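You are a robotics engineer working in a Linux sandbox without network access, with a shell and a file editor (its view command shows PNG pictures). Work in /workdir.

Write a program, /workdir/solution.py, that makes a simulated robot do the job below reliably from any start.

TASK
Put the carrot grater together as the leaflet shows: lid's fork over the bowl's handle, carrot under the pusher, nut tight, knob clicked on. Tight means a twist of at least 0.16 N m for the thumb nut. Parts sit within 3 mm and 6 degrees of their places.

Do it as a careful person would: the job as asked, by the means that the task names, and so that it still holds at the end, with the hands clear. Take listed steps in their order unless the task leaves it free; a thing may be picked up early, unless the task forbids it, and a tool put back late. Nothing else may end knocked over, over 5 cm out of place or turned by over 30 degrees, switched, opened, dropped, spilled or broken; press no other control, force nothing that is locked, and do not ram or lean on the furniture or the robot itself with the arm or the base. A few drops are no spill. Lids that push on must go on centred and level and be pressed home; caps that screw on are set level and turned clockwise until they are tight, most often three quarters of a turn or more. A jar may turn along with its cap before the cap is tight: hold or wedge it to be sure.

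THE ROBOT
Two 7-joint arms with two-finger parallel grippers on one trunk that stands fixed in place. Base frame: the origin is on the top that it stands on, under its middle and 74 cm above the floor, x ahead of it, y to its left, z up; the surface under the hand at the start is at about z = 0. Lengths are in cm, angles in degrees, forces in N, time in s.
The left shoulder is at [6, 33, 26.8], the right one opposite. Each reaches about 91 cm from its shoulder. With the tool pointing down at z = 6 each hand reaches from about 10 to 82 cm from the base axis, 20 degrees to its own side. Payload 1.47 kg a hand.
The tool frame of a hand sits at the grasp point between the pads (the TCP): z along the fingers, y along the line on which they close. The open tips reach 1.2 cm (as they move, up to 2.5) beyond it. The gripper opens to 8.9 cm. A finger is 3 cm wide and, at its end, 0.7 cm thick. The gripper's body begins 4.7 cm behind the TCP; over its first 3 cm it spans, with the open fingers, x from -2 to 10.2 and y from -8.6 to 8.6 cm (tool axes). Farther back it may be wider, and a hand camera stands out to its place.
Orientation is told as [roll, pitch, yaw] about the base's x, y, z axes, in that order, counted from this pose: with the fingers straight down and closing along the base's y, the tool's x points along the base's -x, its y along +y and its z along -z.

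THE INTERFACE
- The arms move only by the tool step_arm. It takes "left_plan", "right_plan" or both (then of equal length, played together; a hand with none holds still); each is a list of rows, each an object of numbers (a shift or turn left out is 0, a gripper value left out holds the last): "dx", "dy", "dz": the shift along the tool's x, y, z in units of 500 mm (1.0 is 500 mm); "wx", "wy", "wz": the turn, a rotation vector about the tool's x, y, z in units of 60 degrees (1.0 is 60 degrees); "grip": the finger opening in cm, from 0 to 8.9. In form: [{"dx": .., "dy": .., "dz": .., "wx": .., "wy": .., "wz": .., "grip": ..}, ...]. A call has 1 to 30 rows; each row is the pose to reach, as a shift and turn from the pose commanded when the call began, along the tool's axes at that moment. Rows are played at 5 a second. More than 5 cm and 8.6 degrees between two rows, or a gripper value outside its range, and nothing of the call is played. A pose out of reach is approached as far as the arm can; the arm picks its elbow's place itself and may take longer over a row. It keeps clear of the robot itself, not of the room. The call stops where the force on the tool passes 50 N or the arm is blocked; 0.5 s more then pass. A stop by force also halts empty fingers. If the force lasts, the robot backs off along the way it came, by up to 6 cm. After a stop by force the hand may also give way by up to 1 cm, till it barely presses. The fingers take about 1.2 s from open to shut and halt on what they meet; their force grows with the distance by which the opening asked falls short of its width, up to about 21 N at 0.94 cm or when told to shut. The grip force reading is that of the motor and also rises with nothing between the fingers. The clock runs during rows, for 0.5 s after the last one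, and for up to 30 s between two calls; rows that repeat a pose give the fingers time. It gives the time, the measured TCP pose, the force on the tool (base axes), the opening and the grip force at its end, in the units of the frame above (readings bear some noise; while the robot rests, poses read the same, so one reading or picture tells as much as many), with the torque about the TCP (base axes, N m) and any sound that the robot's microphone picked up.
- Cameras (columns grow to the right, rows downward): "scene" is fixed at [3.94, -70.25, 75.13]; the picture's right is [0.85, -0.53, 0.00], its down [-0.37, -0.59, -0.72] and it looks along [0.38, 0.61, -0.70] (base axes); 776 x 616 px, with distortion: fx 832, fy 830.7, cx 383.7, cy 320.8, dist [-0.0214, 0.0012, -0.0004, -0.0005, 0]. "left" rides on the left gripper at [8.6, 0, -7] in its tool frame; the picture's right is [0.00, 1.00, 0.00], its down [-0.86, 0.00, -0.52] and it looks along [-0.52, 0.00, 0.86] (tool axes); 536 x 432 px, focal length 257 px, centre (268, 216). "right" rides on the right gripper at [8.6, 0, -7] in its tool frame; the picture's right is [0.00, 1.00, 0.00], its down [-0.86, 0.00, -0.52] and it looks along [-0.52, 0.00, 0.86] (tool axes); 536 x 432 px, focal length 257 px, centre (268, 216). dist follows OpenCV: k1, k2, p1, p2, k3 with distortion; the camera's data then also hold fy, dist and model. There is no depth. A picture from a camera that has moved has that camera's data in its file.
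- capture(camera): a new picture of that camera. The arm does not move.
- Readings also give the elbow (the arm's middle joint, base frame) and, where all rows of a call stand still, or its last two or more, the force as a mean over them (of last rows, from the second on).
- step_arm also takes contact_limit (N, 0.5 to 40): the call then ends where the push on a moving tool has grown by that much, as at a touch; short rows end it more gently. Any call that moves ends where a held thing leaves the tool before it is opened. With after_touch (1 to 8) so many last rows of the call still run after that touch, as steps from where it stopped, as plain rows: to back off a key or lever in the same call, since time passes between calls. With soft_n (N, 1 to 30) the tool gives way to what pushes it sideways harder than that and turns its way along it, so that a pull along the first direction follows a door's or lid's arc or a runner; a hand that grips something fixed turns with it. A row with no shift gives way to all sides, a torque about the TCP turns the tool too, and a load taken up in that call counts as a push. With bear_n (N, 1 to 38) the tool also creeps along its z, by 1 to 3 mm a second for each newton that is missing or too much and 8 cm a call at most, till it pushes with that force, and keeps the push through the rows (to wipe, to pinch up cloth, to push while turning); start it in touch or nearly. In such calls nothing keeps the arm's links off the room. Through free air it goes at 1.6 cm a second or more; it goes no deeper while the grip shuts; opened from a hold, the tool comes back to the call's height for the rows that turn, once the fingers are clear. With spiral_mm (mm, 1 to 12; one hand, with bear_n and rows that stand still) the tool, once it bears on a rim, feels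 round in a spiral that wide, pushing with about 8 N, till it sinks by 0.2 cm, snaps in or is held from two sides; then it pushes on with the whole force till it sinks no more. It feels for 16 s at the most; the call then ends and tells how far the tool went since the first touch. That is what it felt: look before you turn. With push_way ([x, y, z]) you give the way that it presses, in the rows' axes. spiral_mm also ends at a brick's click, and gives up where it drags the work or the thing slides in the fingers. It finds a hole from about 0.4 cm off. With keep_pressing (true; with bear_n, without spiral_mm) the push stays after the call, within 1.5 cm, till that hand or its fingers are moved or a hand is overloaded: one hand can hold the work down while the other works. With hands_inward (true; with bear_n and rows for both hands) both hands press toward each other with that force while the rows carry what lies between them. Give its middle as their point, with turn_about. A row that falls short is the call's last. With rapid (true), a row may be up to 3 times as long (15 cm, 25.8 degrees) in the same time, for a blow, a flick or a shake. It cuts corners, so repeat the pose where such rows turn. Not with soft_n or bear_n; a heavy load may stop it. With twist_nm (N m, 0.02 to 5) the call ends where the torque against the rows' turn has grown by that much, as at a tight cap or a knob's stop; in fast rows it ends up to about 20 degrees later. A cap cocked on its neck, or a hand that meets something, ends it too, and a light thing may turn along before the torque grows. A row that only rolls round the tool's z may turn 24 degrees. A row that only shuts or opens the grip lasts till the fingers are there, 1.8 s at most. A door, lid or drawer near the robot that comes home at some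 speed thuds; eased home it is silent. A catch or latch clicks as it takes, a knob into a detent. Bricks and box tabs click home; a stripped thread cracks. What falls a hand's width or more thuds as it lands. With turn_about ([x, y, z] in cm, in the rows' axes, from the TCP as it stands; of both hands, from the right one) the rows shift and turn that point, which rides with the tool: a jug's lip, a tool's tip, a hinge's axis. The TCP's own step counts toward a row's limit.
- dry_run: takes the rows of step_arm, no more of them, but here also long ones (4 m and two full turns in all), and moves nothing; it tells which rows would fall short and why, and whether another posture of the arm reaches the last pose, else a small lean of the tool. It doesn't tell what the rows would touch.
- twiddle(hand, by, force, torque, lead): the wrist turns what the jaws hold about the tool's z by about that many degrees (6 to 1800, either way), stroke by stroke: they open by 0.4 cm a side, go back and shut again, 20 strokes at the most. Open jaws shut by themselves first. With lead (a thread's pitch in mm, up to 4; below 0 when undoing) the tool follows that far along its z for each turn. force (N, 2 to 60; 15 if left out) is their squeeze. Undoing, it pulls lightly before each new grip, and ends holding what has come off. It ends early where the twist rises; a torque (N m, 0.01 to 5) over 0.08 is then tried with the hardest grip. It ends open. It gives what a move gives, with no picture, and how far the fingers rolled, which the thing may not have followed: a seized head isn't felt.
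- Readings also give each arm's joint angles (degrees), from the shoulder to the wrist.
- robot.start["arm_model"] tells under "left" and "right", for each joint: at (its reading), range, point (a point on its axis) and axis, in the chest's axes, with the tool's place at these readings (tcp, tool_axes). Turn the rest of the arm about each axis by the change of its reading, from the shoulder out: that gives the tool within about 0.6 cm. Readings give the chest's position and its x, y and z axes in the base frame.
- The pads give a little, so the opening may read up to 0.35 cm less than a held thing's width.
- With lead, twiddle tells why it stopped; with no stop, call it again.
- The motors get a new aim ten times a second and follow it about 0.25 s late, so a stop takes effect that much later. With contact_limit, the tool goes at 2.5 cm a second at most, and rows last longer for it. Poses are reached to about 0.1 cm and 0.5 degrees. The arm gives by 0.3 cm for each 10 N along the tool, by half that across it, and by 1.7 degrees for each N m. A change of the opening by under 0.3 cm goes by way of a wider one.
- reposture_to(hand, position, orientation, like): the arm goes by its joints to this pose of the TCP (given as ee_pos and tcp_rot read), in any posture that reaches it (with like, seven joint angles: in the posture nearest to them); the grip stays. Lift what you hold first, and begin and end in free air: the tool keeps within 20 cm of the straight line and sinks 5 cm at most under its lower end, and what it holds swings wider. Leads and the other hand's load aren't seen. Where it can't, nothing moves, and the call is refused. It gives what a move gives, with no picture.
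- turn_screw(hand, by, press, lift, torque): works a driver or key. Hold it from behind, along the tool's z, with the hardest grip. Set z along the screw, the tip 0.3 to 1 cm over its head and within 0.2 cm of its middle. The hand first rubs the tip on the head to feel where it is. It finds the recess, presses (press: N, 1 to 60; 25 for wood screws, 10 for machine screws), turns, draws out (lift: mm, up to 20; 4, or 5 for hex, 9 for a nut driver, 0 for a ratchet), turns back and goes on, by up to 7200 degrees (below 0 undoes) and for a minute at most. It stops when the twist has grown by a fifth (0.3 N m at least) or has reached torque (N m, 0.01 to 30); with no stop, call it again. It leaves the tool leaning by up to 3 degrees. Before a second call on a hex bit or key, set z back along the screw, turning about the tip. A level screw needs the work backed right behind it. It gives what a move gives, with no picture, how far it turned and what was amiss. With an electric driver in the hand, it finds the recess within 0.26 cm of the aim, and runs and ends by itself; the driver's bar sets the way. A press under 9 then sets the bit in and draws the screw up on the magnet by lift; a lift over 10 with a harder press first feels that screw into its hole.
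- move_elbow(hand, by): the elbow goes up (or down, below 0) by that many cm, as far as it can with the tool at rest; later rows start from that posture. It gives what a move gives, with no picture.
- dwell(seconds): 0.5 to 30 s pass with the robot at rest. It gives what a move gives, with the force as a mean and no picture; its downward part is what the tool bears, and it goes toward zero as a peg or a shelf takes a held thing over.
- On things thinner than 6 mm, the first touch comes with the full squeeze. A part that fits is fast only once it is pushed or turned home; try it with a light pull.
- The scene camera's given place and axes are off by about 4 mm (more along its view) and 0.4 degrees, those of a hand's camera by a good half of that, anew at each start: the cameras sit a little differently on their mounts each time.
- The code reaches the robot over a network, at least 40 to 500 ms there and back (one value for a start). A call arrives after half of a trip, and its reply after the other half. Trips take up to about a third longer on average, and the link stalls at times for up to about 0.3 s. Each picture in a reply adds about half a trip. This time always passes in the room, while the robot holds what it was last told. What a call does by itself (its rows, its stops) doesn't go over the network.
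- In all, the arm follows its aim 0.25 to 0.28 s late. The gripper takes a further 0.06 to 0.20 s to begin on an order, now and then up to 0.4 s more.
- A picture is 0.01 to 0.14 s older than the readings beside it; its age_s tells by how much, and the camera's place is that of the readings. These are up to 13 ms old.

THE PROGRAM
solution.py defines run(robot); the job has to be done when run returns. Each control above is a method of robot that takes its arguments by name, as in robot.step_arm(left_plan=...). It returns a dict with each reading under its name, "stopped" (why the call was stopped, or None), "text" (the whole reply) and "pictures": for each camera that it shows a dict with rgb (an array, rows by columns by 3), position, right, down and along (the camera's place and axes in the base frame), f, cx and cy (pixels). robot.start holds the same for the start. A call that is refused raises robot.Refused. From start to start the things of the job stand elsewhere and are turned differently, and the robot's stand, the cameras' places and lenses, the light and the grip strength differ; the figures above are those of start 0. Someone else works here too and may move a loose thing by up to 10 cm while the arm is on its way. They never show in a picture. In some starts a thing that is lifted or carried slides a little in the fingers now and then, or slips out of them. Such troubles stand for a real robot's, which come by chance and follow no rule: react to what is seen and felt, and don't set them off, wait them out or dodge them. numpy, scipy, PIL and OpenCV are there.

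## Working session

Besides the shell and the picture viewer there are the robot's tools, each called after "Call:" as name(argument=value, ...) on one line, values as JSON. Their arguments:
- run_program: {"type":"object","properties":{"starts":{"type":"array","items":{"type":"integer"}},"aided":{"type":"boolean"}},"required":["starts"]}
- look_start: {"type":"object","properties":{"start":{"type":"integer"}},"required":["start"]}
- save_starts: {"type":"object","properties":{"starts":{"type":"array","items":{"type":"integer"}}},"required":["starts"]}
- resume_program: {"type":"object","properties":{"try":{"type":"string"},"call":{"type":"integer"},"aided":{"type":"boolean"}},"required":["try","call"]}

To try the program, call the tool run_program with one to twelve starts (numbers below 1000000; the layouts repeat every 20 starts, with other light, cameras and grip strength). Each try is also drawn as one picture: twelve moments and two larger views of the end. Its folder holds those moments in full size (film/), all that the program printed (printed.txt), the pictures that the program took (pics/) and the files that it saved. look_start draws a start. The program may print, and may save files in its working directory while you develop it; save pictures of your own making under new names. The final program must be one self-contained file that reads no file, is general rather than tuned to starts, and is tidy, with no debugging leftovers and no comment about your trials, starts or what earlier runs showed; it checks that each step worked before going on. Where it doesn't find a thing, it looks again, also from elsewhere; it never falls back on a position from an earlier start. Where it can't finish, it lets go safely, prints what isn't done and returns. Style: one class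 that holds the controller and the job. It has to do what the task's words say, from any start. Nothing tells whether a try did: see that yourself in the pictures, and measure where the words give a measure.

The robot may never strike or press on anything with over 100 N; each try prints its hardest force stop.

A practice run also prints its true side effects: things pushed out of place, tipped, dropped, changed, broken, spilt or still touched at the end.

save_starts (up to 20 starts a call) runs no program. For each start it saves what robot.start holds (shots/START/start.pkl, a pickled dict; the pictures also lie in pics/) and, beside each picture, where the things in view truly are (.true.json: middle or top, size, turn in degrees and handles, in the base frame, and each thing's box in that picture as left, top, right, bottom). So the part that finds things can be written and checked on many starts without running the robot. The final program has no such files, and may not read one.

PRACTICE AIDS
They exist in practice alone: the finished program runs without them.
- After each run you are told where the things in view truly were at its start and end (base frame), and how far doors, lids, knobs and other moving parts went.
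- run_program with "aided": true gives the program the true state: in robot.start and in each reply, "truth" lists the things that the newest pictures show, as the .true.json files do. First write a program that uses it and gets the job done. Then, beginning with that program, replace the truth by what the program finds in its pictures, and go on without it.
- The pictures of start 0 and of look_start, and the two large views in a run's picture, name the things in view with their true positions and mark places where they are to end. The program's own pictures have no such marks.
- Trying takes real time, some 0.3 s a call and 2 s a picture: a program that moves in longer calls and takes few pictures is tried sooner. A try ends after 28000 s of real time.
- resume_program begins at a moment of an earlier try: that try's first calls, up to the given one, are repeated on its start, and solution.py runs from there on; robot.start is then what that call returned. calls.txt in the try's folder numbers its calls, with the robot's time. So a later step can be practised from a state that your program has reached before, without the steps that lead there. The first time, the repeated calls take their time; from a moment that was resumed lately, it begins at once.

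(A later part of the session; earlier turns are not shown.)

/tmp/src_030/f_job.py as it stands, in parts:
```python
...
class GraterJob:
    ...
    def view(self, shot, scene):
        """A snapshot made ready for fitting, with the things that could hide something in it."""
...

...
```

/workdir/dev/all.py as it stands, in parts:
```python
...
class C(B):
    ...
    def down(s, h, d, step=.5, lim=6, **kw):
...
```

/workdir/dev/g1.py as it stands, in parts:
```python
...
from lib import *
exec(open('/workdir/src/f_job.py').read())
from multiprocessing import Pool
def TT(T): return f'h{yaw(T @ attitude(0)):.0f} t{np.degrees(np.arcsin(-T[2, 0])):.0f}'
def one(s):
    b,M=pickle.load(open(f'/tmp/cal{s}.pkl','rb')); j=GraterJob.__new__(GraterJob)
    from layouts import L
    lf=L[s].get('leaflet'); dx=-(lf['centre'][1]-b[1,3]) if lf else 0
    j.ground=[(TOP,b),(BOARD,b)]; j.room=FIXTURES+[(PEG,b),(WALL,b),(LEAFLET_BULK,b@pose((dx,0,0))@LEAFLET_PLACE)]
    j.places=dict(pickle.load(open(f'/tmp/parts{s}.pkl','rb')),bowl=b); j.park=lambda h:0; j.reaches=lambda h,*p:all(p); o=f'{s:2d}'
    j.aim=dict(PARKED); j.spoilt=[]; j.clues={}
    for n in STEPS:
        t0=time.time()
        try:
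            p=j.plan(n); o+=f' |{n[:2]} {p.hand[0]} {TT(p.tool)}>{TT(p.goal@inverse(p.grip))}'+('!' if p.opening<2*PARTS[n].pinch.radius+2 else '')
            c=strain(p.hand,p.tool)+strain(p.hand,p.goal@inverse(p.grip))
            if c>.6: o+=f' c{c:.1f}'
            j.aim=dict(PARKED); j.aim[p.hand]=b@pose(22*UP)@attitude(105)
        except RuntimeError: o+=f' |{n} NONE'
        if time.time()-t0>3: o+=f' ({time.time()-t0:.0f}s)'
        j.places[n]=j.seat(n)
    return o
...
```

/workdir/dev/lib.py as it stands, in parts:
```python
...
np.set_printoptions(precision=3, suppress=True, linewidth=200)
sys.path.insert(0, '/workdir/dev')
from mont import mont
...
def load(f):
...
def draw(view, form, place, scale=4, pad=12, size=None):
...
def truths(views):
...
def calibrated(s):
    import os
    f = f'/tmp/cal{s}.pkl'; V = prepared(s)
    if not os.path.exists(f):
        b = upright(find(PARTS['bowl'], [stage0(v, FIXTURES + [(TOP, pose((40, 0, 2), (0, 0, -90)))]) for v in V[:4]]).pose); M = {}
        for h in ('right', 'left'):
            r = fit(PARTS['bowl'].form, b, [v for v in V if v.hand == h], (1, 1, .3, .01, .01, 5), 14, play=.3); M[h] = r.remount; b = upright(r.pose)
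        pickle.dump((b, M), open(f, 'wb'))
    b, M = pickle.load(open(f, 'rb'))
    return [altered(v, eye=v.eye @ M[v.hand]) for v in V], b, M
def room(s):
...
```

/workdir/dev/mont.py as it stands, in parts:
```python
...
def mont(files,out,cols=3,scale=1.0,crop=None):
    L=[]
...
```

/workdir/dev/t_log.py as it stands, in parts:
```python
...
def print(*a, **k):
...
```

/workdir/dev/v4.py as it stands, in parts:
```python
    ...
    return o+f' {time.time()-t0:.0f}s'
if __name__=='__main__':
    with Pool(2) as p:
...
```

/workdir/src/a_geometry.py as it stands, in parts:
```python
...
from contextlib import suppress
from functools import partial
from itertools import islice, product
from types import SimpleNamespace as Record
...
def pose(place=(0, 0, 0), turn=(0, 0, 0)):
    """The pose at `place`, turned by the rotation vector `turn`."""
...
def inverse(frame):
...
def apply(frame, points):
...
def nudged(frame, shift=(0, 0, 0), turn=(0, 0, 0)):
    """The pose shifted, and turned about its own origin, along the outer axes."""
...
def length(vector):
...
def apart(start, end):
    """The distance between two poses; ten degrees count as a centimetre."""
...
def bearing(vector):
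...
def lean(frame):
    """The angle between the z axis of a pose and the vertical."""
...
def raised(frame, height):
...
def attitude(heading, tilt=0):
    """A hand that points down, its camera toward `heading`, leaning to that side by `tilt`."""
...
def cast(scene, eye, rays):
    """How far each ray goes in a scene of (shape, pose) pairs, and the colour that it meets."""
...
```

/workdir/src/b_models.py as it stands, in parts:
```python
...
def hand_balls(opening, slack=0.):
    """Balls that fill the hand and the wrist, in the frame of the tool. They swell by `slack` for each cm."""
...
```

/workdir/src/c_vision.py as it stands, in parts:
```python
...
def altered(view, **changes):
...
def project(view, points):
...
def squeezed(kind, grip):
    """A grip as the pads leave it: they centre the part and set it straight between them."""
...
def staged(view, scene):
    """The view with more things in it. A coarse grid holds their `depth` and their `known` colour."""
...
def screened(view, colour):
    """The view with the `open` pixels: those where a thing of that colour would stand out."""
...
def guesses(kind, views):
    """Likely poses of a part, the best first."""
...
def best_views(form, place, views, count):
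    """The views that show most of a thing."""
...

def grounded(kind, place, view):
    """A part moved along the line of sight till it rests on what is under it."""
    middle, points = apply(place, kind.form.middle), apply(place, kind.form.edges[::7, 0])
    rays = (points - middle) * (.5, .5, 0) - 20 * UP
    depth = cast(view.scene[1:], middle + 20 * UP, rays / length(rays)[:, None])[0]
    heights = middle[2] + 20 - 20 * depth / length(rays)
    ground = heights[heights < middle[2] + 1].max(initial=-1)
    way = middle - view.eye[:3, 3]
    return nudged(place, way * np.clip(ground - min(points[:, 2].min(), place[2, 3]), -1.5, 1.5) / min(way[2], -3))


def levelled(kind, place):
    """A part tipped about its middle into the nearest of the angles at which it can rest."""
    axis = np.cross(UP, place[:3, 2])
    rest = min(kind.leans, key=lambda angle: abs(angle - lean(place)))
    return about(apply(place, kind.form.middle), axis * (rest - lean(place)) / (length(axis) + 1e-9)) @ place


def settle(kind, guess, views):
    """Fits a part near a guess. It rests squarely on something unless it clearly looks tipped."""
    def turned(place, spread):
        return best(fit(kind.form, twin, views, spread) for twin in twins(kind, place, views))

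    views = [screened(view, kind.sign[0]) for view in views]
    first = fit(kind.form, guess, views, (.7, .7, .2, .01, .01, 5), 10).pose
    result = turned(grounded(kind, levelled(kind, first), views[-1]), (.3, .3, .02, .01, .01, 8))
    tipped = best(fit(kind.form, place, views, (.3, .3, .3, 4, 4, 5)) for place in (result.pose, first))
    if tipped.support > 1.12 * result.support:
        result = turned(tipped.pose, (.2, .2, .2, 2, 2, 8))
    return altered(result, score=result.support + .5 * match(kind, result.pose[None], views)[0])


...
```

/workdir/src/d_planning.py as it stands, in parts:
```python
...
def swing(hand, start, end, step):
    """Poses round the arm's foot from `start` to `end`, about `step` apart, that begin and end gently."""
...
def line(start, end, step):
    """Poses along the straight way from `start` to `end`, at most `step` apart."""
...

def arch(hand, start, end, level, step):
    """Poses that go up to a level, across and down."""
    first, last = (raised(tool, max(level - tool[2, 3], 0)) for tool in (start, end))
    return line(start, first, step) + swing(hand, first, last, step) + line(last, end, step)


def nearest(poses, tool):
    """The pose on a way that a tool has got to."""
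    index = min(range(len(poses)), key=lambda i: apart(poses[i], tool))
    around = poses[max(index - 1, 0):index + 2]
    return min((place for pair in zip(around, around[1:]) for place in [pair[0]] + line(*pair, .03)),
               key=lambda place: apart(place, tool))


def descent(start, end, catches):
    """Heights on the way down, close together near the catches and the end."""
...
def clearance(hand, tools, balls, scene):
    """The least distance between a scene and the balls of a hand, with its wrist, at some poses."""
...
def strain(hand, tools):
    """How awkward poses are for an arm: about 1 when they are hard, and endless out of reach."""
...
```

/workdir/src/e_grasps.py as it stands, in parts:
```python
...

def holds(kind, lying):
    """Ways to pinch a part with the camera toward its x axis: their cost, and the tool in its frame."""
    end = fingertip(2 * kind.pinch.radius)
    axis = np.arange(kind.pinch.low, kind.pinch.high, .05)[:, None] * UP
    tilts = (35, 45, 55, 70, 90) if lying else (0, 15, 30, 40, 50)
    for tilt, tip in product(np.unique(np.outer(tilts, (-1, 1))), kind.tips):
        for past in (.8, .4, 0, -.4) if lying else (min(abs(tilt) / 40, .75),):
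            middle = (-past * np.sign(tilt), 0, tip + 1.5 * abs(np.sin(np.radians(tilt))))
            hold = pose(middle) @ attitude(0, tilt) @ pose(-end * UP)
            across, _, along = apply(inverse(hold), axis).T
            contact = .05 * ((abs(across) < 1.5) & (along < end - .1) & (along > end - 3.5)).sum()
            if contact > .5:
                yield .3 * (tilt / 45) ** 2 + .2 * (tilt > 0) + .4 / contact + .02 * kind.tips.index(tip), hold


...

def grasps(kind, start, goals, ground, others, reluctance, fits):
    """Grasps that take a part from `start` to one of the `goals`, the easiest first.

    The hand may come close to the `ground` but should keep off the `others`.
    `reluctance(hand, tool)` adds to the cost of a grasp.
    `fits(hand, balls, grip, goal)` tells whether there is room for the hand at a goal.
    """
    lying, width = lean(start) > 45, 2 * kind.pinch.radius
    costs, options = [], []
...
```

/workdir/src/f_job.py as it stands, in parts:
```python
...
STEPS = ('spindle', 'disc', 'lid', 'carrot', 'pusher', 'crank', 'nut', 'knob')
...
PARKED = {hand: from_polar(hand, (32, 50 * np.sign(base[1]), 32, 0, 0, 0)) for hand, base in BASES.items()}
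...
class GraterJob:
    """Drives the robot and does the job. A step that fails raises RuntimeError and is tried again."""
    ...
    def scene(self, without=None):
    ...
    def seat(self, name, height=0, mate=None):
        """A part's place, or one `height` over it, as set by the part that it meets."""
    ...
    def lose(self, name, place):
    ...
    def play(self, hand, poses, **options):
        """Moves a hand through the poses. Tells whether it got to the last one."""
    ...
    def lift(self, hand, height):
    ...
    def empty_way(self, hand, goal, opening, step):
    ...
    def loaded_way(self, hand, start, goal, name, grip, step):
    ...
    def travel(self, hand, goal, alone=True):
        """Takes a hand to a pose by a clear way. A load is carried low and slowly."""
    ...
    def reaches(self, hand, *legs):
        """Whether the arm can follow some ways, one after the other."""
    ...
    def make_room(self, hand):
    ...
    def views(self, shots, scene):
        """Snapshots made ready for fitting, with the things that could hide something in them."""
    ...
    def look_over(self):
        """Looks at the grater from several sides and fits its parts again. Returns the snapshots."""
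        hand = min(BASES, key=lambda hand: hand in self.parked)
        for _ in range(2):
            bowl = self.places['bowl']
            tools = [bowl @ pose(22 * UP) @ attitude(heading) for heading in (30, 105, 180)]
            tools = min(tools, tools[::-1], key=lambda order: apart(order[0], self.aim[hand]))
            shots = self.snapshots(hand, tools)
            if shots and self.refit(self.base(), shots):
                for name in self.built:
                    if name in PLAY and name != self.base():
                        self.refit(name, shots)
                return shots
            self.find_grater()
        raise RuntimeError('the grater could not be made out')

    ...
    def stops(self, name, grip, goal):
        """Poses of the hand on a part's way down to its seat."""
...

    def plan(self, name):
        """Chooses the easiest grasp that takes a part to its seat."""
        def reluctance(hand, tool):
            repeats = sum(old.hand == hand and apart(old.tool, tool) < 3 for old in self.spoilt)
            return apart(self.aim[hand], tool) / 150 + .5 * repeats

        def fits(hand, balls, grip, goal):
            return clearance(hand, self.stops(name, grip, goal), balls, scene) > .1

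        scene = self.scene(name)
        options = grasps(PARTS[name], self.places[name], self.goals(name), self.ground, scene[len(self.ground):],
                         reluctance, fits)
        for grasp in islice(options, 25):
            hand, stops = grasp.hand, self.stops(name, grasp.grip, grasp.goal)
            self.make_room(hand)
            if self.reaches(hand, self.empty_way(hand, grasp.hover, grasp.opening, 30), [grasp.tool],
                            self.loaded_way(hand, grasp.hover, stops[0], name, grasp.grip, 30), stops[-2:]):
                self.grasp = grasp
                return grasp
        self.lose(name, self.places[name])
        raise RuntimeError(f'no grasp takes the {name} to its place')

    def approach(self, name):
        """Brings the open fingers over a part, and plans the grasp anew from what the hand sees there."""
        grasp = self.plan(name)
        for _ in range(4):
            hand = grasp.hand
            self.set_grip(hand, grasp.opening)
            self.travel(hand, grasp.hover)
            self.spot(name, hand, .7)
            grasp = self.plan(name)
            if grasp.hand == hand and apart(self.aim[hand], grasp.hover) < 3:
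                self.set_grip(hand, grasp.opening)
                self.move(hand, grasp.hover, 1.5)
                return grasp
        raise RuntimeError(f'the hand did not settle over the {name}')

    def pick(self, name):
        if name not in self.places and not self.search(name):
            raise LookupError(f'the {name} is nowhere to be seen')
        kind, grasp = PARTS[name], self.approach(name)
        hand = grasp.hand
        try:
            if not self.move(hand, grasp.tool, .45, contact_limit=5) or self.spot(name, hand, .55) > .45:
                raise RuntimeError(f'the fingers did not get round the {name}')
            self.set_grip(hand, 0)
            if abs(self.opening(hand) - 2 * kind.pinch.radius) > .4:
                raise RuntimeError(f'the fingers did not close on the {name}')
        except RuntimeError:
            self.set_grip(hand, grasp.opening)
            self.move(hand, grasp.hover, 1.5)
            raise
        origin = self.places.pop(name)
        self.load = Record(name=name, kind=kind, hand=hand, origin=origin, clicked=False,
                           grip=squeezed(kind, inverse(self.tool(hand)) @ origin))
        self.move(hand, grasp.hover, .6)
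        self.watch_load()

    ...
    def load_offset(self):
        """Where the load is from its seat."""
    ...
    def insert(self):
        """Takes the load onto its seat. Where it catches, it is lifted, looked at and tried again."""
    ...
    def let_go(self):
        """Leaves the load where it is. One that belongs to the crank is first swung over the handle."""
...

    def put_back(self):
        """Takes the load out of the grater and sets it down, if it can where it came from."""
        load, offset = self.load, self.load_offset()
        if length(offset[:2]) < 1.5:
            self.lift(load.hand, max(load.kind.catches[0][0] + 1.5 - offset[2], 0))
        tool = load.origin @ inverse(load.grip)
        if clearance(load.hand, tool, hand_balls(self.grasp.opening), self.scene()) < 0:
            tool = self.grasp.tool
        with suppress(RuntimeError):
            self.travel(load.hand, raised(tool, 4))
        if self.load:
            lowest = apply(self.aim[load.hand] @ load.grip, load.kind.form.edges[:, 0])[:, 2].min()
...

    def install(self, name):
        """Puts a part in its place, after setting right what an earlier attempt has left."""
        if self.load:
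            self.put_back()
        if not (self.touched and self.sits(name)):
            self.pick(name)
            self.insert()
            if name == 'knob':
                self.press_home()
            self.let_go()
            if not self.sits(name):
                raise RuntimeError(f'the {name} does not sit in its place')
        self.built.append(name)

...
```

```bash
cd /workdir; cat > dev/g2.py <<'EOF'
import sys; sys.path.insert(0,'/workdir/dev')
from lib import *
exec(open('/workdir/src/f_job.py').read())
np.set_printoptions(precision=1)
def TT(T): return f'h{yaw(T @ attitude(0)):.0f} t{np.degrees(np.arcsin(-T[2, 0])):.0f}'
def job(s,name):
    b,M=pickle.load(open(f'/tmp/cal{s}.pkl','rb')); j=GraterJob.__new__(GraterJob)
    from layouts import L
    lf=L[s].get('leaflet'); dx=-(lf['centre'][1]-b[1,3]) if lf else 0
    j.ground=[(TOP,b),(BOARD,b)]; j.room=FIXTURES+[(PEG,b),(WALL,b),(LEAFLET_BULK,b@pose((dx,0,0))@LEAFLET_PLACE)]
    j.places=dict(pickle.load(open(f'/tmp/parts{s}.pkl','rb')),bowl=b)
    for n in STEPS[:STEPS.index(name)]: j.places[n]=j.seat(n)
    return j
if __name__=='__main__':
  for a in sys.argv[1:]:
    s,name=a.split(':'); s=int(s); j=job(s,name); kind=PARTS[name]; start=j.places[name]; scene=j.scene(name); others=scene[2:]
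    print('==',a,start[:3,3],'axis',start[:3,2],'yaw',round(yaw(start)),'bowl',j.places['bowl'][:3,3]); w=2*kind.pinch.radius; lying=lean(start)>45; seen=set()
    goals=j.goals(name)
    for cost,hold in sorted(holds(kind,lying),key=lambda h:h[0]):
        up=bearing(start[2,:2])+180*(hold[0,2]>0); key=TT(hold)
        for turn in ((up,) if lying else range(0,360,30)):
            g=pose((kind.pinch.x,0,0),(0,0,turn))@hold; T=start@g
            for h in BASES:
                c1=clearance(h,T,hand_balls(w+.5),j.ground+[(kind.form,start)]); c2=clearance(h,[raised(T,z) for z in (0,1,2.5,5)],hand_balls(w+1.2),others)
                s1=strain(h,T); s2=strain(h,np.array(goals)@g)
                if c1<.1 and lying or (key,turn,h) in seen or not lying and (c2<0 or np.isinf(s1)): continue
                seen.add((key,turn,h))
                c3=[clearance(h,j.stops(name,inverse(g),G),hand_balls(w+1),scene) for G in goals]
                ok=[(float(b),TT(G@g),c) for G,b,c in zip(goals,s2,c3) if c>.1]
                print(h[0],f'{cost:.2f}',key,TT(T),f'ground {c1:.1f} others {c2:.1f} strain {s1:.1f} goal',min(ok,default=None))
EOF
export OMP_NUM_THREADS=1 OPENBLAS_NUM_THREADS=1; python3 dev/g2.py 0:carrot 3:carrot 7:carrot 19:spindle 8:crank | sed -E 's/np.float64//g; s/([0-9]\.[0-9]{2})[0-9]+/\1/g'
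```

```text
== 0:carrot [ 19.1 -26.8   1.4] axis [-1.  0.  0.] yaw 178 bowl [39.2  3.   0.9]
l 0.60 h-0 t-45 h177 t43 ground 0.2 others -5.3 strain 3.6 goal (0.88, 'h-105 t-45', (0.56))
r 0.60 h-0 t-45 h177 t43 ground 0.2 others -6.0 strain inf goal (0.67, 'h-15 t-45', (0.56))
l 0.67 h-0 t-55 h177 t33 ground 0.1 others -5.7 strain 3.5 goal (1.10, 'h-120 t-55', (0.49))
r 0.67 h-0 t-55 h177 t33 ground 0.1 others -6.2 strain inf goal (0.89, 'h-15 t-55', (0.49))
l 0.71 h0 t35 h-3 t-53 ground 0.2 others -4.3 strain 4.3 goal (0.00, 'h60 t35', (0.67))
r 0.71 h0 t35 h-3 t-53 ground 0.2 others -4.3 strain inf goal (0.02, 'h-75 t35', (0.60))
l 0.80 h0 t45 h-3 t-43 ground 0.2 others -5.3 strain 4.1 goal (0.00, 'h60 t45', (0.56))
r 0.80 h0 t45 h-3 t-43 ground 0.2 others -6.0 strain inf goal (0.00, 'h-165 t45', (0.48))
l 0.87 h0 t55 h-3 t-33 ground 0.1 others -5.7 strain 3.9 goal (0.00, 'h90 t55', (0.49))
r 0.87 h0 t55 h-3 t-33 ground 0.1 others -6.2 strain inf goal (0.00, 'h-105 t55', (0.32))
l 0.93 h-0 t-70 h177 t18 ground 0.2 others -5.4 strain 3.5 goal (1.25, 'h-75 t-70', (0.43))
r 0.93 h-0 t-70 h177 t18 ground 0.2 others -5.4 strain inf goal (1.18, 'h-15 t-70', (0.43))
l 1.13 h0 t70 h-3 t-18 ground 0.2 others -5.4 strain 3.6 goal (0.00, 'h75 t70', (0.43))
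r 1.13 h0 t70 h-3 t-18 ground 0.2 others -5.4 strain inf goal (0.00, 'h-165 t70', (0.43))
l 1.40 h-0 t-90 h177 t-2 ground 0.2 others -3.0 strain 3.5 goal (1.29, 'h-90 t-90', (0.31))
r 1.40 h-0 t-90 h177 t-2 ground 0.2 others -5.1 strain inf goal (1.34, 'h15 t-90', (0.27))
l 1.60 h0 t90 h-3 t2 ground 0.2 others -0.7 strain 3.4 goal (0.00, 'h75 tnan', (0.31))
r 1.60 h0 t90 h-3 t2 ground 0.2 others -5.1 strain inf goal (0.09, 'h165 tnan', (0.31))
== 3:carrot [ 19.1 -30.1   1.2] axis [-1. -0.  0.] yaw -179 bowl [39.2 -2.   1. ]
l 0.70 h-0 t-45 h-179 t43 ground 0.2 others -8.1 strain 4.4 goal (0.82, 'h-105 t-45', (0.64))
r 0.70 h-0 t-45 h-179 t43 ground 0.2 others -8.1 strain inf goal (0.75, 'h105 t-45', (0.37))
l 0.71 h0 t35 h1 t-53 ground 0.2 others -8.0 strain 5.1 goal (0.00, 'h60 t35', (0.67))
r 0.71 h0 t35 h1 t-53 ground 0.2 others -8.0 strain inf goal (0.01, 'h165 t35', (0.67))
l 0.74 h-0 t-55 h-179 t33 ground 0.2 others -9.7 strain 4.3 goal (1.03, 'h-120 t-55', (0.52))
r 0.74 h-0 t-55 h-179 t33 ground 0.2 others -9.7 strain inf goal (0.95, 'h-30 t-55', (0.52))
l 0.90 h0 t45 h1 t-43 ground 0.2 others -8.1 strain 4.8 goal (0.00, 'h165 t45', (0.64))
r 0.90 h0 t45 h1 t-43 ground 0.2 others -8.1 strain inf goal (0.00, 'h-105 t45', (0.37))
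l 0.93 h-0 t-70 h-179 t18 ground 0.2 others -8.5 strain 4.2 goal (1.25, 'h-90 t-70', (0.43))
r 0.93 h-0 t-70 h-179 t18 ground 0.2 others -8.5 strain inf goal (1.20, 'h-30 t-70', (0.43))
l 0.94 h0 t55 h1 t-33 ground 0.2 others -9.7 strain 4.6 goal (0.00, 'h105 t55', (0.52))
r 0.94 h0 t55 h1 t-33 ground 0.2 others -9.7 strain inf goal (0.00, 'h-105 t55', (0.30))
l 1.13 h0 t70 h1 t-18 ground 0.2 others -8.5 strain 4.3 goal (0.00, 'h105 t70', (0.43))
r 1.13 h0 t70 h1 t-18 ground 0.2 others -8.5 strain inf goal (0.00, 'h-165 t70', (0.43))
l 1.40 h-0 t-90 h-179 t-2 ground 0.2 others -4.9 strain 4.2 goal (1.29, 'h-90 t-90', (0.31))
r 1.40 h-0 t-90 h-179 t-2 ground 0.2 others -5.2 strain inf goal (1.35, 'h15 t-90', (0.31))
l 1.60 h0 t90 h1 t2 ground 0.2 others -2.9 strain 4.0 goal (0.00, 'h165 t90', (0.31))
r 1.60 h0 t90 h1 t2 ground 0.2 others -5.2 strain inf goal (0.15, 'h150 t90', (0.31))
== 7:carrot [ 20.  -37.6   1.2] axis [-1. -0.  0.] yaw -178 bowl [ 39.2 -17.    0.9]
l 0.70 h-0 t-45 h-178 t43 ground 0.2 others -7.1 strain inf goal (0.61, 'h0 t-45', (0.64))
r 0.70 h-0 t-45 h-178 t43 ground 0.2 others -7.5 strain inf goal (0.91, 'h75 t-45', (0.37))
l 0.71 h0 t35 h2 t-53 ground 0.2 others -5.8 strain inf goal (0.04, 'h165 t35', (0.67))
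r 0.71 h0 t35 h2 t-53 ground 0.2 others -5.8 strain inf goal (0.00, 'h120 t35', (0.67))
l 0.74 h-0 t-55 h-178 t33 ground 0.2 others -8.7 strain inf goal (0.84, 'h-120 t-55', (0.52))
r 0.74 h-0 t-55 h-178 t33 ground 0.2 others -7.2 strain inf goal (1.15, 'h75 t-55', (0.29))
l 0.90 h0 t45 h2 t-43 ground 0.2 others -7.1 strain inf goal (0.00, 'h90 t45', (0.64))
r 0.90 h0 t45 h2 t-43 ground 0.2 others -7.5 strain inf goal (0.00, 'h120 t45', (0.64))
l 0.93 h-0 t-70 h-178 t18 ground 0.2 others -6.7 strain inf goal (1.12, 'h-120 t-70', (0.43))
r 0.93 h-0 t-70 h-178 t18 ground 0.2 others -6.6 strain inf goal (1.25, 'h75 t-70', (0.13))
l 0.94 h0 t55 h2 t-33 ground 0.2 others -8.7 strain inf goal (0.00, 'h105 t55', (0.52))
r 0.94 h0 t55 h2 t-33 ground 0.2 others -7.2 strain inf goal (0.00, 'h150 t55', (0.52))
l 1.13 h0 t70 h2 t-18 ground 0.2 others -6.7 strain inf goal (0.00, 'h105 t70', (0.43))
r 1.13 h0 t70 h2 t-18 ground 0.2 others -6.6 strain inf goal (0.00, 'h135 t70', (0.43))
l 1.40 h-0 t-90 h-178 t-2 ground 0.2 others -3.8 strain inf goal (1.31, 'h-105 t-90', (0.31))
r 1.40 h-0 t-90 h-178 t-2 ground 0.2 others -5.2 strain inf goal (1.29, 'h-15 t-90', (0.31))
l 1.60 h0 t90 h2 t2 ground 0.2 others -1.3 strain inf goal (6.18e-05, 'h105 tnan', (0.31))
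r 1.60 h0 t90 h2 t2 ground 0.2 others -5.2 strain inf goal (0.00, 'h150 t90', (0.31))
== 19:spindle [57.1 24.3  2.2] axis [ 1.  -0.  -0.1] yaw -3 bowl [39.2 -7.   0.9]
l 0.44 h-0 t-35 h-3 t63 ground 0.3 others -5.2 strain inf goal (0.30, 'h-15 t-35', (4.68))
r 0.44 h-0 t-35 h-3 t63 ground 0.3 others -5.2 strain inf goal (0.39, 'h75 t-35', (4.68))
l 0.64 h0 t35 h177 t-63 ground 0.3 others -5.2 strain inf goal (0.02, 'h75 t35', (4.68))
r 0.64 h0 t35 h177 t-63 ground 0.3 others -5.2 strain inf goal (0.00, 'h135 t35', (4.68))
l 0.65 h-0 t-45 h-3 t53 ground 0.2 others -5.5 strain inf goal (0.58, 'h-90 t-45', 5.0)
r 0.65 h-0 t-45 h-3 t53 ground 0.2 others -5.5 strain inf goal (0.67, 'h75 t-45', 5.0)
l 0.71 h-0 t-55 h-3 t43 ground 0.2 others -5.6 strain inf goal (0.85, 'h-120 t-55', (4.55))
r 0.71 h-0 t-55 h-3 t43 ground 0.2 others -5.6 strain inf goal (1.04, 'h-45 t-55', (4.55))
l 0.85 h0 t45 h177 t-53 ground 0.2 others -5.2 strain inf goal (0.01, 'h165 t45', 5.0)
r 0.85 h0 t45 h177 t-53 ground 0.2 others -5.2 strain inf goal (0.00, 'h-60 t45', 5.0)
l 0.90 h-0 t-70 h-3 t28 ground 0.1 others -6.9 strain inf goal (1.12, 'h-120 t-70', (3.07))
r 0.90 h-0 t-70 h-3 t28 ground 0.1 others -6.9 strain inf goal (1.25, 'h0 t-70', (2.55))
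l 0.91 h0 t55 h177 t-43 ground 0.2 others -5.6 strain inf goal (0.00, 'h150 t55', (3.82))
r 0.91 h0 t55 h177 t-43 ground 0.2 others -5.6 strain inf goal (0.00, 'h-105 t55', (0.80))
l 1.10 h0 t70 h177 t-28 ground 0.1 others -6.9 strain inf goal (0.00, 'h150 t70', (1.96))
r 1.10 h0 t70 h177 t-28 ground 0.1 others -6.9 strain inf goal (0.00, 'h150 t70', (1.96))
l 1.33 h-0 t-90 h-3 t8 ground 0.3 others -3.7 strain 0.9 goal (1.29, 'h-105 t-90', (1.34))
r 1.33 h-0 t-90 h-3 t8 ground 0.3 others -3.7 strain inf goal (1.30, 'h0 t-90', (1.05))
l 1.53 h0 t90 h177 t-8 ground 0.3 others -2.6 strain inf goal None
r 1.53 h0 t90 h177 t-8 ground 0.3 others -2.6 strain inf goal None
== 8:crank [ 13.5 -27.4  -0. ] axis [-0.  0.  1.] yaw 99 bowl [34.2  3.   1. ]
r 0.83 h0 t30 h99 t30 ground 0.3 others 0.2 strain 0.7 goal (0.14, 'h-90 t30', (1.29))
l 0.83 h0 t30 h-21 t30 ground -0.2 others 0.2 strain 4.6 goal (inf, 'h150 t30', (0.75))
r 0.83 h0 t30 h-21 t30 ground -0.2 others 0.2 strain 0.6 goal (0.04, 'h150 t30', (0.75))
l 0.83 h0 t30 h9 t30 ground -0.5 others 0.5 strain 4.0 goal (0.08, 'h180 t30', (0.96))
r 0.83 h0 t30 h9 t30 ground -0.5 others 0.5 strain 0.3 goal (0.07, 'h180 t30', (0.96))
l 0.83 h0 t30 h39 t30 ground -0.5 others 1.3 strain 3.6 goal (0.02, 'h-150 t30', (0.75))
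r 0.83 h0 t30 h39 t30 ground -0.5 others 1.3 strain 0.2 goal (0.44, 'h-150 t30', (0.75))
l 0.83 h0 t30 h69 t30 ground 0.2 others 0.4 strain 3.9 goal (0.04, 'h-120 t30', (0.75))
r 0.83 h0 t30 h69 t30 ground 0.2 others 0.4 strain 0.3 goal (inf, 'h-120 t30', (0.75))
l 0.87 h-0 t-50 h-171 t-50 ground -0.7 others 1.1 strain 4.6 goal (0.67, 'h-0 t-50', (0.93))
l 0.87 h-0 t-50 h-141 t-50 ground -0.5 others 1.3 strain 4.1 goal (0.79, 'h30 t-50', (0.74))
l 0.87 h-0 t-50 h-111 t-50 ground 0.1 others 1.0 strain 4.5 goal (1.02, 'h60 t-50', (0.74))
r 0.97 h0 t40 h99 t40 ground 0.3 others 0.4 strain 0.1 goal (0.04, 'h-90 t40', (1.29))
r 0.97 h0 t40 h-21 t40 ground -0.2 others 0.4 strain 0.1 goal (0.03, 'h150 t40', (0.80))
l 0.97 h0 t40 h9 t40 ground -0.6 others 0.8 strain 4.0 goal (0.02, 'h180 t40', (0.95))
r 0.97 h0 t40 h9 t40 ground -0.6 others 0.8 strain 0.0 goal (0.02, 'h180 t40', (0.95))
l 0.97 h0 t40 h39 t40 ground -0.5 others 1.6 strain 3.5 goal (0.01, 'h-150 t40', (0.80))
r 0.97 h0 t40 h39 t40 ground -0.5 others 1.6 strain 0.0 goal (0.20, 'h-150 t40', (0.80))
l 0.97 h0 t40 h69 t40 ground -0.1 others 0.7 strain 3.4 goal (0.07, 'h-120 t40', (0.80))
r 0.97 h0 t40 h69 t40 ground -0.1 others 0.7 strain 0.0 goal (inf, 'h-120 t40', (0.80))
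r 1.07 h0 t50 h99 t50 ground -1.4 others 0.3 strain 0.0 goal (0.00, 'h-90 t50', (1.29))
r 1.07 h0 t50 h-51 t50 ground -1.4 others 0.0 strain 0.1 goal (0.36, 'h120 t50', (0.74))
r 1.07 h0 t50 h-21 t50 ground -1.4 others 0.6 strain 0.0 goal (0.03, 'h150 t50', (0.74))
l 1.07 h0 t50 h9 t50 ground -2.4 others 1.1 strain 4.0 goal (0.00, 'h180 t50', (0.93))
r 1.07 h0 t50 h9 t50 ground -2.4 others 1.1 strain 0.0 goal (0.00, 'h180 t50', (0.93))
l 1.07 h0 t50 h39 t50 ground -2.4 others 1.6 strain 3.3 goal (0.00, 'h-150 t50', (0.74))
r 1.07 h0 t50 h39 t50 ground -2.4 others 1.6 strain 0.0 goal (0.00, 'h-150 t50', (0.74))
l 1.07 h0 t50 h69 t50 ground -2.4 others 1.0 strain 3.3 goal (0.11, 'h-120 t50', (0.74))
r 1.07 h0 t50 h69 t50 ground -2.4 others 1.0 strain 0.0 goal (inf, 'h-120 t50', (0.74))/workdir/dev/g2.py:5: RuntimeWarning: invalid value encountered in arcsin
  def TT(T): return f'h{yaw(T @ attitude(0)):.0f} t{np.degrees(np.arcsin(-T[2, 0])):.0f}'
```

```bash
cd /workdir; cat > /tmp/b1.py <<'EOF'
import sys; sys.path.insert(0,'/workdir/dev')
from lib import *
V,b,M,scene=room(18); T=truths(V); S=V[:8]; P=pickle.load(open('/tmp/parts18.pkl','rb'))
print(T['nut'],P['nut'][:3,3],lean(P['nut']),apply(inverse(b),P['nut'][:3,3]))
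S=[staged(v,[(PARTS[n].form,p) for n,p in P.items() if n!='nut']) for v in S]
k=PARTS['nut']; W=[screened(v,BLACK) for v in S]
for g in guesses(k,W)[:3]:
    near=best_views(k.form,g,W,3); r=fit(k.form,g,near,(.7,.7,.3,.01,.01,5),9); print(g[:3,3],r.pose[:3,3],r.support,[ (v.name,round(r.expected)) for v in near], grounded(k,r.pose,near[-1])[:3,3], settle(k,r.pose,near).pose[:3,3])
ims=[]
for v in near:
    p=project(v,np.array(T['nut']['centre']))[0].astype(int); print(v.name,p)
    ims.append(draw(v,k.form,P['nut'],size=400,pad=40))
mont(ims,'/tmp/m.png') if 0 else cv2.imwrite('/tmp/m.png',np.hstack([cv2.resize(i,(400,400)) for i in ims]))
EOF
export OMP_NUM_THREADS=1 OPENBLAS_NUM_THREADS=1; python3 /tmp/b1.py
```

```text
{'name': 'thumb nut', 'centre': [12.0, -19.1, 0.7], 'size': [2.6, 2.6, 1.4], 'yaw': 63.0, 'tilt': 0, 'foot_top_z': [0.0, 1.4]} [ 11.429 -19.626  -0.876] 0.612245421282592 [ 22.66  -27.747  -1.814]
[ 11.872 -19.23   -0.062] [ 11.651 -19.427  -0.543] 0.7292815236185027 [('029_start18/sl3', 118), ('029_start18/sl2', 118), ('029_start18/sr1', 118)] [ 11.901 -19.202  -0.062] [ 11.429 -19.626  -0.876]
[32.846  3.748  2.037] [32.521  3.726  2.245] 0.27676213174313447 [('029_start18/sr1', 178), ('029_start18/sr0', 178), ('029_start18/sl2', 178)] [32.514  3.743  2.038] [32.221  3.769  2.604]
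[33.895  7.302  2.037] [33.601  7.388  2.432] 0.35880270634856976 [('029_start18/sr1', 200), ('029_start18/sr0', 200), ('029_start18/sl2', 200)] [33.601  7.376  2.494] [33.55   7.267  2.803]
029_start18/sr1 [297 274]
029_start18/sr0 [288 446]
029_start18/sl2 [477 181]
```

View /tmp/m.png

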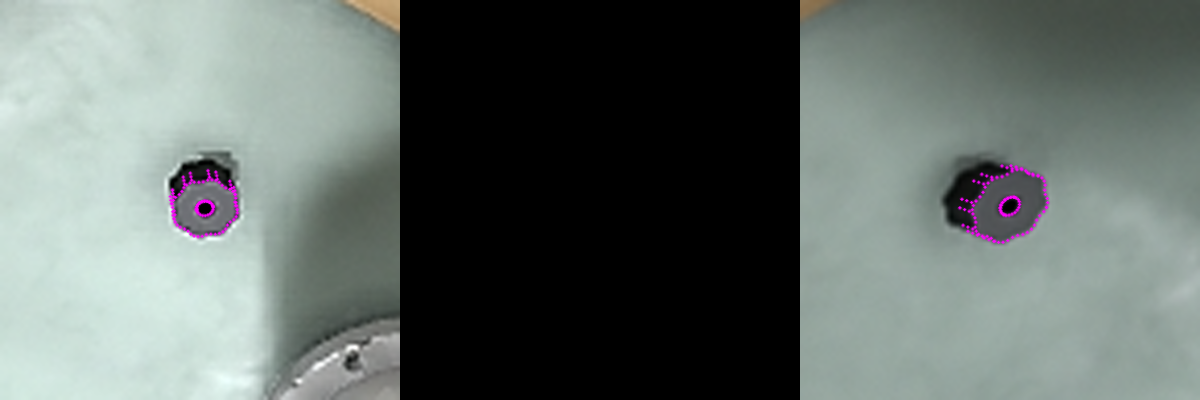

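```bash
cd /workdir; cat > dev/sub.py <<'EOF'
def sub(f, a, b):
    f = '/workdir/src/' + dict(a='a_geometry', b='b_models', c='c_vision', d='d_planning', e='e_grasps', f='f_job')[f] + '.py'
    s = open(f).read()
    if isinstance(a, tuple):
        assert s.count(a[0]) == 1, (f, a[0], s.count(a[0])); i = s.index(a[0]); j = s.index(a[1], i) if a[1] else len(s); s = s[:i] + b + s[j:]
    else:
        assert s.count(a) == 1, (f, a, s.count(a)); s = s.replace(a, b)
    open(f, 'w').write(s)
EOF
cat > /tmp/e.py <<'EOF'
import sys; sys.path.insert(0,'/workdir/dev')
from sub import sub
sub('c', ('def grounded(', 'def levelled('), '''def ground_under(kind, place, scene):
    """The heights of what is under a part, counted from the part's lowest point."""
    middle, points = apply(place, kind.form.middle), apply(place, kind.form.edges[::7, 0])
    rays = (points - middle) * (.5, .5, 0) - 20 * UP
    depth = cast(scene, middle + 20 * UP, rays / length(rays)[:, None])[0]
    heights = middle[2] + 20 - 20 * depth / length(rays)
    return np.where(heights < middle[2] + 1, heights, -1).clip(-1) - min(points[:, 2].min(), place[2, 3])


def grounded(kind, place, view):
    """A part moved along the line of sight till it rests on what is under it."""
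    way = apply(place, kind.form.middle) - view.eye[:3, 3]
    return nudged(place, way * ground_under(kind, place, view.scene[1:]).max().clip(-1.5, 1.5) / min(way[2], -3))


''')
sub('c', "    if tipped.support > 1.12 * result.support:\n", "    sunk = ground_under(kind, tipped.pose, views[-1].scene[1:]).min() > .25\n    if tipped.support > 1.12 * result.support and not sunk:\n")
sub('d', ('def arch(', 'def nearest('), '''def overhead(tool, level):
    """A pose taken up to a level, and on the way out of the shadow of the arms' shoulders."""
    rise = max(level - tool[2, 3], 0)
    away = min(((tool[:3, 3] - base) * (1, 1, 0) for base in BASES.values()), key=length)
    return nudged(tool, rise * UP + away / length(away) * np.clip(19 - length(away), 0, rise))


def arch(hand, start, end, level, step):
    """Poses that go up to a level, across and down."""
    first, last = overhead(start, level), overhead(end, level)
    return line(start, first, step) + swing(hand, first, last, step) + line(last, end, step)


''')
sub('e', 'def holds(kind, lying):', 'def holds(kind, lying):')
sub('e', "(35, 45, 55, 70, 90) if lying", "(35, 45, 55, 70, 90, 110, 125, 140) if lying")
sub('e', "yield .3 * (tilt / 45) ** 2 + .2 * (tilt > 0) + .4 / contact + .02 * kind.tips.index(tip), hold", "yield .4 / contact + .02 * kind.tips.index(tip), hold")
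sub('e', ('def grasps(', None), '''def slant(tools):
    """The cost of a hand that leans, and more so if that puts its camera low."""
    tilt = np.degrees(np.arccos(np.clip(-tools[..., 2, 2], -1, 1)))
    return .3 * (tilt / 45) ** 2 + .2 * (tools[..., 2, 0] < -.1)


def grasps(kind, start, goals, ground, others, reluctance, fits):
    """Grasps that take a part from `start` to one of the `goals`, the easiest first.

    The hand may come close to the `ground` but should keep off the `others`.
    `reluctance(hand, tool)` adds to the cost of a grasp.
    `fits(hand, balls, grip, goal)` tells whether there is room for the hand at a goal.
    """
    lying, width = lean(start) > 45, 2 * kind.pinch.radius
    costs, options, done = [], [], set()
    for cost, hold in holds(kind, lying):
        upper_side = bearing(start[2, :2]) + 180 * (hold[0, 2] > 0)
        for turn, hand in product((upper_side,) if lying else range(0, 360, 15), BASES):
            grasp = pose((kind.pinch.x, 0, 0), (0, 0, turn)) @ hold
            ends = np.array(goals) @ grasp
            total = cost + reluctance(hand, start @ grasp) + strain(hand, start @ grasp) + strain(hand, ends)
            costs.append([total + slant(ends) + care.cost for care in CARE])
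            options.append((hand, grasp))
    costs, itself = np.array(costs), [(kind.form, start)]
    hover = max(apply(start, kind.form.edges[:, 0])[:, 2].max() / 2, 5)
    balls = [[hand_balls(width + spare, care.slack) for spare in (.5, 1, care.spare)] for care in CARE]

    @cache
    def room(option, level):
        (hand, grasp), (narrow, _, wide) = options[option], balls[level]
        tools = [raised(start @ grasp, height) for height in (0, 1, 2.5, hover)]
        return (clearance(hand, tools[0], narrow, ground + itself) > .1
                and clearance(hand, tools, wide, others) > CARE[level].margin
                and clearance(hand, tools, wide, ground + itself) > .1)

    for index in np.argsort(costs, axis=None)[:np.isfinite(costs).sum()]:
        option, level, goal = np.unravel_index(index, costs.shape)
        hand, grasp = options[option]
        if option not in done and room(option, level) and fits(hand, balls[level][1], inverse(grasp), goals[goal]):
            done.add(option)
            yield Record(hand=hand, tool=start @ grasp, hover=raised(start @ grasp, hover), grip=inverse(grasp),
                         opening=width + CARE[level].spare, goal=goals[goal], cost=costs[option, level, goal])


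def free_places(kind, place, ground, others):
    """Poses in which a part can lie as it does now, at the roomiest spots of the board and the table."""
    middle, spots = apply(place, kind.form.middle), []
    for spot in product(range(22, 56, 3), range(-21, 22, 3), [middle[2]]):
        room = gap(np.array([spot]), kind.form.radius + np.array([5]), others)
        spots.append((length(np.subtract(spot, (38, 0, 0))) / 10 - room, spot))
    for _, spot in sorted(spots):
        turned = [pose(spot, (0, 0, turn)) @ pose(-middle) @ place for turn in range(0, 360, 30)]
        heights = [ground_under(kind, other, ground) for other in turned]
        if np.ptp(heights) < .5:
            yield [raised(other, height.max()) for other, height in zip(turned, heights)]
''')
sub('e', 'def holds(kind, lying):', '''# How much room a grasp leaves: off other things, between the open fingers, and for the rest of the hand.
CARE = (Record(margin=.7, spare=2.2, slack=.07, cost=0), Record(margin=.4, spare=2, slack=.025, cost=.2),
        Record(margin=.1, spare=1.2, slack=0, cost=.8))


def holds(kind, lying):''')
sub('a', 'from functools import partial', 'from functools import cache, partial')
sub('f', ('    def plan(self, name):', '    def approach('), '''    def options(self, name, start, rests=None):
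        """Grasps that take a part from `start` to its seat, or else to one of some `rests`."""
        def reluctance(hand, tool):
            repeats = sum(old.hand == hand and apart(old.tool, tool) < 3 for old in self.spoilt)
            return apart(self.aim[hand], tool) / 150 + .5 * repeats

        def stops(grip, goal):
            if rests:
                return [raised(goal, height) @ inverse(grip) for height in (4, 0)]
            return self.stops(name, grip, goal)

        def fits(hand, balls, grip, goal):
            return clearance(hand, stops(grip, goal), balls, scene) > .1

        scene = self.scene(name)
        for grasp in grasps(PARTS[name], start, rests or self.goals(name), self.ground, scene[len(self.ground):],
                            reluctance, fits):
            yield altered(grasp, stops=stops(grasp.grip, grasp.goal), detour=bool(rests))

    def detours(self, name):
        """Grasps that take a part to a free place, from where it is easy to put in."""
        start, others = self.places[name], self.scene(name)[len(self.ground):]
        for places in islice(free_places(PARTS[name], start, self.ground, others), 3):
            onward = [(grasp.cost, place) for place in places for grasp in islice(self.options(name, place), 1)]
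            rests = [place for cost, place in onward if cost < min(cost for cost, _ in onward) + .3]
            yield from islice(self.options(name, start, rests), 8) if rests else ()

    def plan(self, name):
        """Chooses the easiest grasp that takes a part to its seat, if need be by a detour."""
        direct = islice(self.options(name, self.places[name]), 25)
        easy = takewhile(lambda grasp: grasp.cost < 3, direct)
        for grasp in chain(easy, self.detours(name), direct):
            hand, stops = grasp.hand, grasp.stops
            self.make_room(hand)
            if self.reaches(hand, self.empty_way(hand, grasp.hover, grasp.opening, 30), [grasp.tool],
                            self.loaded_way(hand, grasp.hover, stops[0], name, grasp.grip, 30), stops[-2:]):
                self.grasp = grasp
                return grasp
        self.lose(name, self.places[name])
        raise RuntimeError(f'no grasp takes the {name} to its place')

''')
sub('a', 'from itertools import islice, product', 'from itertools import chain, islice, product, takewhile')
sub('f', '''        self.load = Record(name=name, kind=kind, hand=hand, origin=origin, clicked=False,
                           grip=squeezed(kind, inverse(self.tool(hand)) @ origin))
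''', '''        grip = squeezed(kind, inverse(self.tool(hand)) @ origin)
        self.load = Record(name=name, kind=kind, hand=hand, grip=grip, clicked=False,
                           rest=(grasp.goal @ inverse(grasp.grip) if grasp.detour else grasp.tool) @ grip)
''')
sub('f', ('    def put_back(self):', '    def install('), '''    def set_down(self):
        """Takes the load clear of the grater and sets it down, if it can at its place of rest."""
        load, offset = self.load, self.load_offset()
        if length(offset[:2]) < 1.5:
            self.lift(load.hand, max(load.kind.catches[0][0] + 1.5 - offset[2], 0))
        tool = load.rest @ inverse(load.grip)
        if clearance(load.hand, tool, hand_balls(self.grasp.opening), self.scene()) < 0:
            tool = self.grasp.stops[-1] if self.grasp.detour else self.grasp.tool
        with suppress(RuntimeError):
            self.travel(load.hand, raised(tool, 4))
        if self.load:
            depth = -ground_under(load.kind, self.aim[load.hand] @ load.grip, self.ground).max()
            self.play(load.hand, [raised(self.aim[load.hand], height - depth) for height in descent(depth, -1.2, [0])],
                      contact_limit=2.5)
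            self.let_go()

''')
sub('f', '''            self.pick(name)
            self.insert()
''', '''            self.pick(name)
            if self.grasp.detour:
                self.set_down()
                self.pick(name)
            if self.grasp.detour:
                raise RuntimeError(f'the {name} is still hard to reach')
            self.insert()
''')
s=open('/workdir/src/f_job.py').read().replace('self.put_back()','self.set_down()'); open('/workdir/src/f_job.py','w').write(s)
EOF
python3 /tmp/e.py; python3 - <<'EOF'
s=open('/workdir/dev/g1.py').read()
s=s.replace("np.arcsin(-T[2, 0])","np.arctan2(-T[2, 0],-T[2,2])")
a=s.index("            p=j.plan(n)"); b=s.index("            j.aim=dict(PARKED); j.aim[p")
s=s[:a]+'''            for _ in range(2):
                p=j.plan(n); o+=f' |{n[:2]} {p.hand[0]} {TT(p.tool)}>{TT(p.goal@inverse(p.grip))}'+{2.2:'',2.0:'?',1.2:'!'}[round(p.opening-2*PARTS[n].pinch.radius,1)]
                if p.cost>1.8: o+=f' c{p.cost:.1f}'
                if not p.detour: break
                o+=f' VIA {p.goal[:3,3].round(1)}'; j.places[n]=p.goal
'''+s[b:]
open('/workdir/dev/g1.py','w').write(s)
EOF
export OMP_NUM_THREADS=1 OPENBLAS_NUM_THREADS=1; python3 dev/v4.py 18 4; time python3 dev/g1.py
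```

```text
18 | li 0.61 1.0 | di 0.77 1.2 | sp 0.74 1.2 | cr 0.59 0.9 | pu 0.67 1.1 | ca 0.72 1.2 | kn 0.69 1.1 | nu 0.67 1.1 32s
 4 | li 0.56 0.9 | di 0.71 1.2 | sp 0.69 1.1 | cr 0.64 1.0 | pu 0.70 1.1 | ca 0.62 1.0 | kn 0.69 1.1 | nu 0.67 1.1 33s
 0 |sp l h10 t0>h-45 t-0? |di r h-58 t40>h165 t40 (3s) |li l h-111 t30>h75 t30? |ca r h-3 t37>h-33 t37 VIA [ 38.6 -22.    2.2] |ca l h-33 t-18>h75 t70 (17s) |pu l h-31 t0>h-30 t0 |cr l h40 t0>h-105 t-0 |nu l h-53 t-0>h-45 t0 |kn r h-4 t15>h-45 t15
 1 |sp l h5 t-15>h-60 t-15? |di r h66 t34>h165 t40 |li l h109 t15>h45 t15? |ca l h-42 t-0>h-30 t-0 |pu l h5 t-0>h-30 t-0 |cr l h-86 t-0>h-75 t0 |nu r h-0 t30>h165 t30 |kn r h67 t0>h45 t0
 2 |sp l h9 t-15>h-60 t-15? |di r h-71 t40>h165 t40 (3s) |li l h57 t30>h30 t30? |ca r h-30 t40>h135 t40 |pu l h-73 t-15>h-45 t-15 |cr l h-149 t0>h-105 t-0? |nu r h-18 t30>h120 t30 |kn r h-22 t15>h75 t15
 3 |sp l h-14 t0>h-45 t-0? |di r h-80 t40>h-60 t40 |li l h27 t15>h45 t15? |ca r h1 t37>h-149 t37? VIA [26.4 14.   2.2] |ca l h31 t43>h-105 t-45? c1.9 (13s) |pu l h-1 t-0>h-45 t-0 |cr r h7 t30>h-60 t30 |nu r h17 t-0>h45 t-0 |kn r h-14 t15>h105 t15
 4 |sp l h41 t0>h-45 t-0? |di r h-27 t44>h-180 t40 |li l h-31 t15>h45 t15? |ca l h-45 t0>h-30 t0 |pu l h1 t-0>h-30 t-0 |cr l h-121 t0>h75 t-0 |nu r h101 t0>h45 t0 |kn r h-174 t30>h-60 t30
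 5 |sp l h-5 t-15>h-60 t-15? |di r h-136 t40>h135 t40 (3s) |li r h131 t15>h60 t15? |ca r h-18 t-0>h30 t0 |pu r h21 t-0>h30 t0 |cr r h104 t30>h60 t30 |nu r h50 t-0>h30 t0? |kn r h0 t30>h-45 t30
 6 |sp l h-17 t-15>h-45 t-15? |di r h-88 t40>h165 t40 (3s) |li l h-83 t40>h165 t40? |ca r h-12 t15>h120 t15 |pu r h29 t-15>h45 t-15 |cr r h46 t30>h105 t30 |nu r h11 t-0>h45 t-0 |kn r h1 t-18>h165 t70 c1.9
 7 |sp l h96 t43>h-0 t-55? c2.2 |di r h10 t40>h105 t40 (4s) |li l h-83 t-15>h-90 t-15? |ca r h2 t22>h2 t22 VIA [35.9  3.1  2.2] |ca l h-178 t43>h0 t-45 (12s) |pu l h-77 t-15>h-60 t-15 |cr r h68 t30>h60 t30 |nu r h73 t15>h75 t15 |kn r h-14 t15>h45 t15
 8 |sp l h-10 t-0>h-45 t-0? |di r h-106 t40>h-60 t40 (3s) |li l h-93 t10>h60 t15? |ca r h5 t15>h150 t15 |pu r h74 t-15>h60 t-15 |cr r h99 t40>h-90 t40! c2.2 |nu r h52 t-0>h45 t-0? |kn r h30 t0>h45 t-0
 9 |sp l h-18 t-15>h-60 t-15? |di r h-132 t40>h135 t40 (4s) |li r h151 t15>h120 t15? |ca r h-17 t30>h105 t30 |pu r h31 t0>h30 t-0 |cr r h-46 t0>h75 t-0 |nu r h-7 t30>h105 t30 |kn r h0 t30>h-45 t30
10 |sp l h-40 t-15>h-60 t-15? |di r h-108 t40>h150 t40 (4s) |li r h150 t15>h45 t15? |ca r h-32 t-0>h30 t0 |pu r h29 t0>h30 t-0 |cr r h-35 t15>h-75 t15 |nu r h-29 t-0>h30 t0 |kn r h-30 t30>h-45 t30
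11 |sp l h-91 t-43>h105 t55 c2.3 |di r h-140 t45>h-60 t40 (3s) |li l h-39 t15>h45 t15? |ca r h24 t-0>h45 t0 |pu l h-45 t-0>h-45 t-0 |cr l h-29 t0>h-75 t0 |nu r h47 t0>h45 t-0 |kn r h15 t15>h105 t15
12 |sp l h-10 t0>h-45 t-0? |di r h-37 t43>h-60 t40 |li l h7 t15>h45 t15? |ca l h-46 t-15>h-75 t-15 |pu l h-32 t0>h-45 t0 |cr l h-60 t-0>h-0 t-0! c4.2 VIA [22.4 14.3  0.9] |cr l h-0 t-0>h-105 t-0 (25s) |nu r h14 t-0>h45 t0 |kn r h22 t15>h105 t15
13 |sp r h37 t-15>h45 t-15? |di r h80 t40>h105 t40 (3s) |li r h123 t15>h45 t15? |ca r h-89 t42>h75 t-45? c2.1 |pu l h-3 t-15>h-60 t-15 |cr r h-19 t30>h-60 t30 |nu r h24 t-0>h30 t-0 |kn r h-21 t-0>h15 t0
14 |sp l h-14 t-15>h-15 t-15? |di r h133 t35>h-180 t40 |li l h-92 t15>h45 t15? |ca l h2 t2>h75 t90? c2.1 |pu l h8 t-0>h-30 t-0 |cr l h-17 t0>h-90 t-0 |nu r h16 t-0>h45 t-0 |kn r h45 t0>h45 t-0
15 |sp l h-4 t-15>h-60 t-15? |di r h-93 t40>h180 t40 (4s) |li l h36 t15>h45 t15? |ca l h-45 t0>h-45 t-0 |pu l h-26 t-0>h-45 t0 |cr r h-50 t30>h-60 t30 |nu r h121 t0>h45 t-0 |kn r h-0 t15>h105 t15
16 |sp l h90 t43>h30 t-55? c2.3 |di r h-64 t40>h-60 t40 |li l h-102 t40>h165 t40? |ca r h-30 t30>h150 t30 |pu l h75 t-0>h-45 t-0 |cr r h58 t0>h75 t-0 |nu r h20 t15>h-30 t15 |kn r h-15 t15>h-15 t15
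17 |sp l h-33 t-15>h-60 t-15? |di r h65 t35>h150 t40 (3s) |li l h-72 t40>h165 t40? |ca l h-47 t-0>h-45 t-0 |pu l h32 t0>h-45 t-0 |cr l h9 t-0>h-105 t-0 |nu r h-19 t-0>h45 t-0 |kn r h15 t30>h-60 t30
18 |sp l h-46 t0>h-45 t-0? |di r h-6 t41>h165 t40 (3s) |li l h46 t15>h45 t15? |ca l h-0 t-15>h-75 t-15 |pu l h91 t38>h-60 t-45 |cr r h-16 t-0>h105 t0 |nu r h33 t30>h165 t30 |kn r h30 t-15>h45 t-15 (5s)
19 |spindle NONE (90s) |di r h-139 t45>h-60 t40 (4s) |li l h-76 t-15>h-75 t-15? |ca r h-53 t30>h-60 t30 |pu l h92 t38>h-90 t-45 |cr l h-123 t30>h-120 t30? c2.0 |nu r h26 t0>h45 t-0 |kn r h0 t15>h-30 t15
real	4m14.309s
user	6m26.720s
sys	0m1.487s
```

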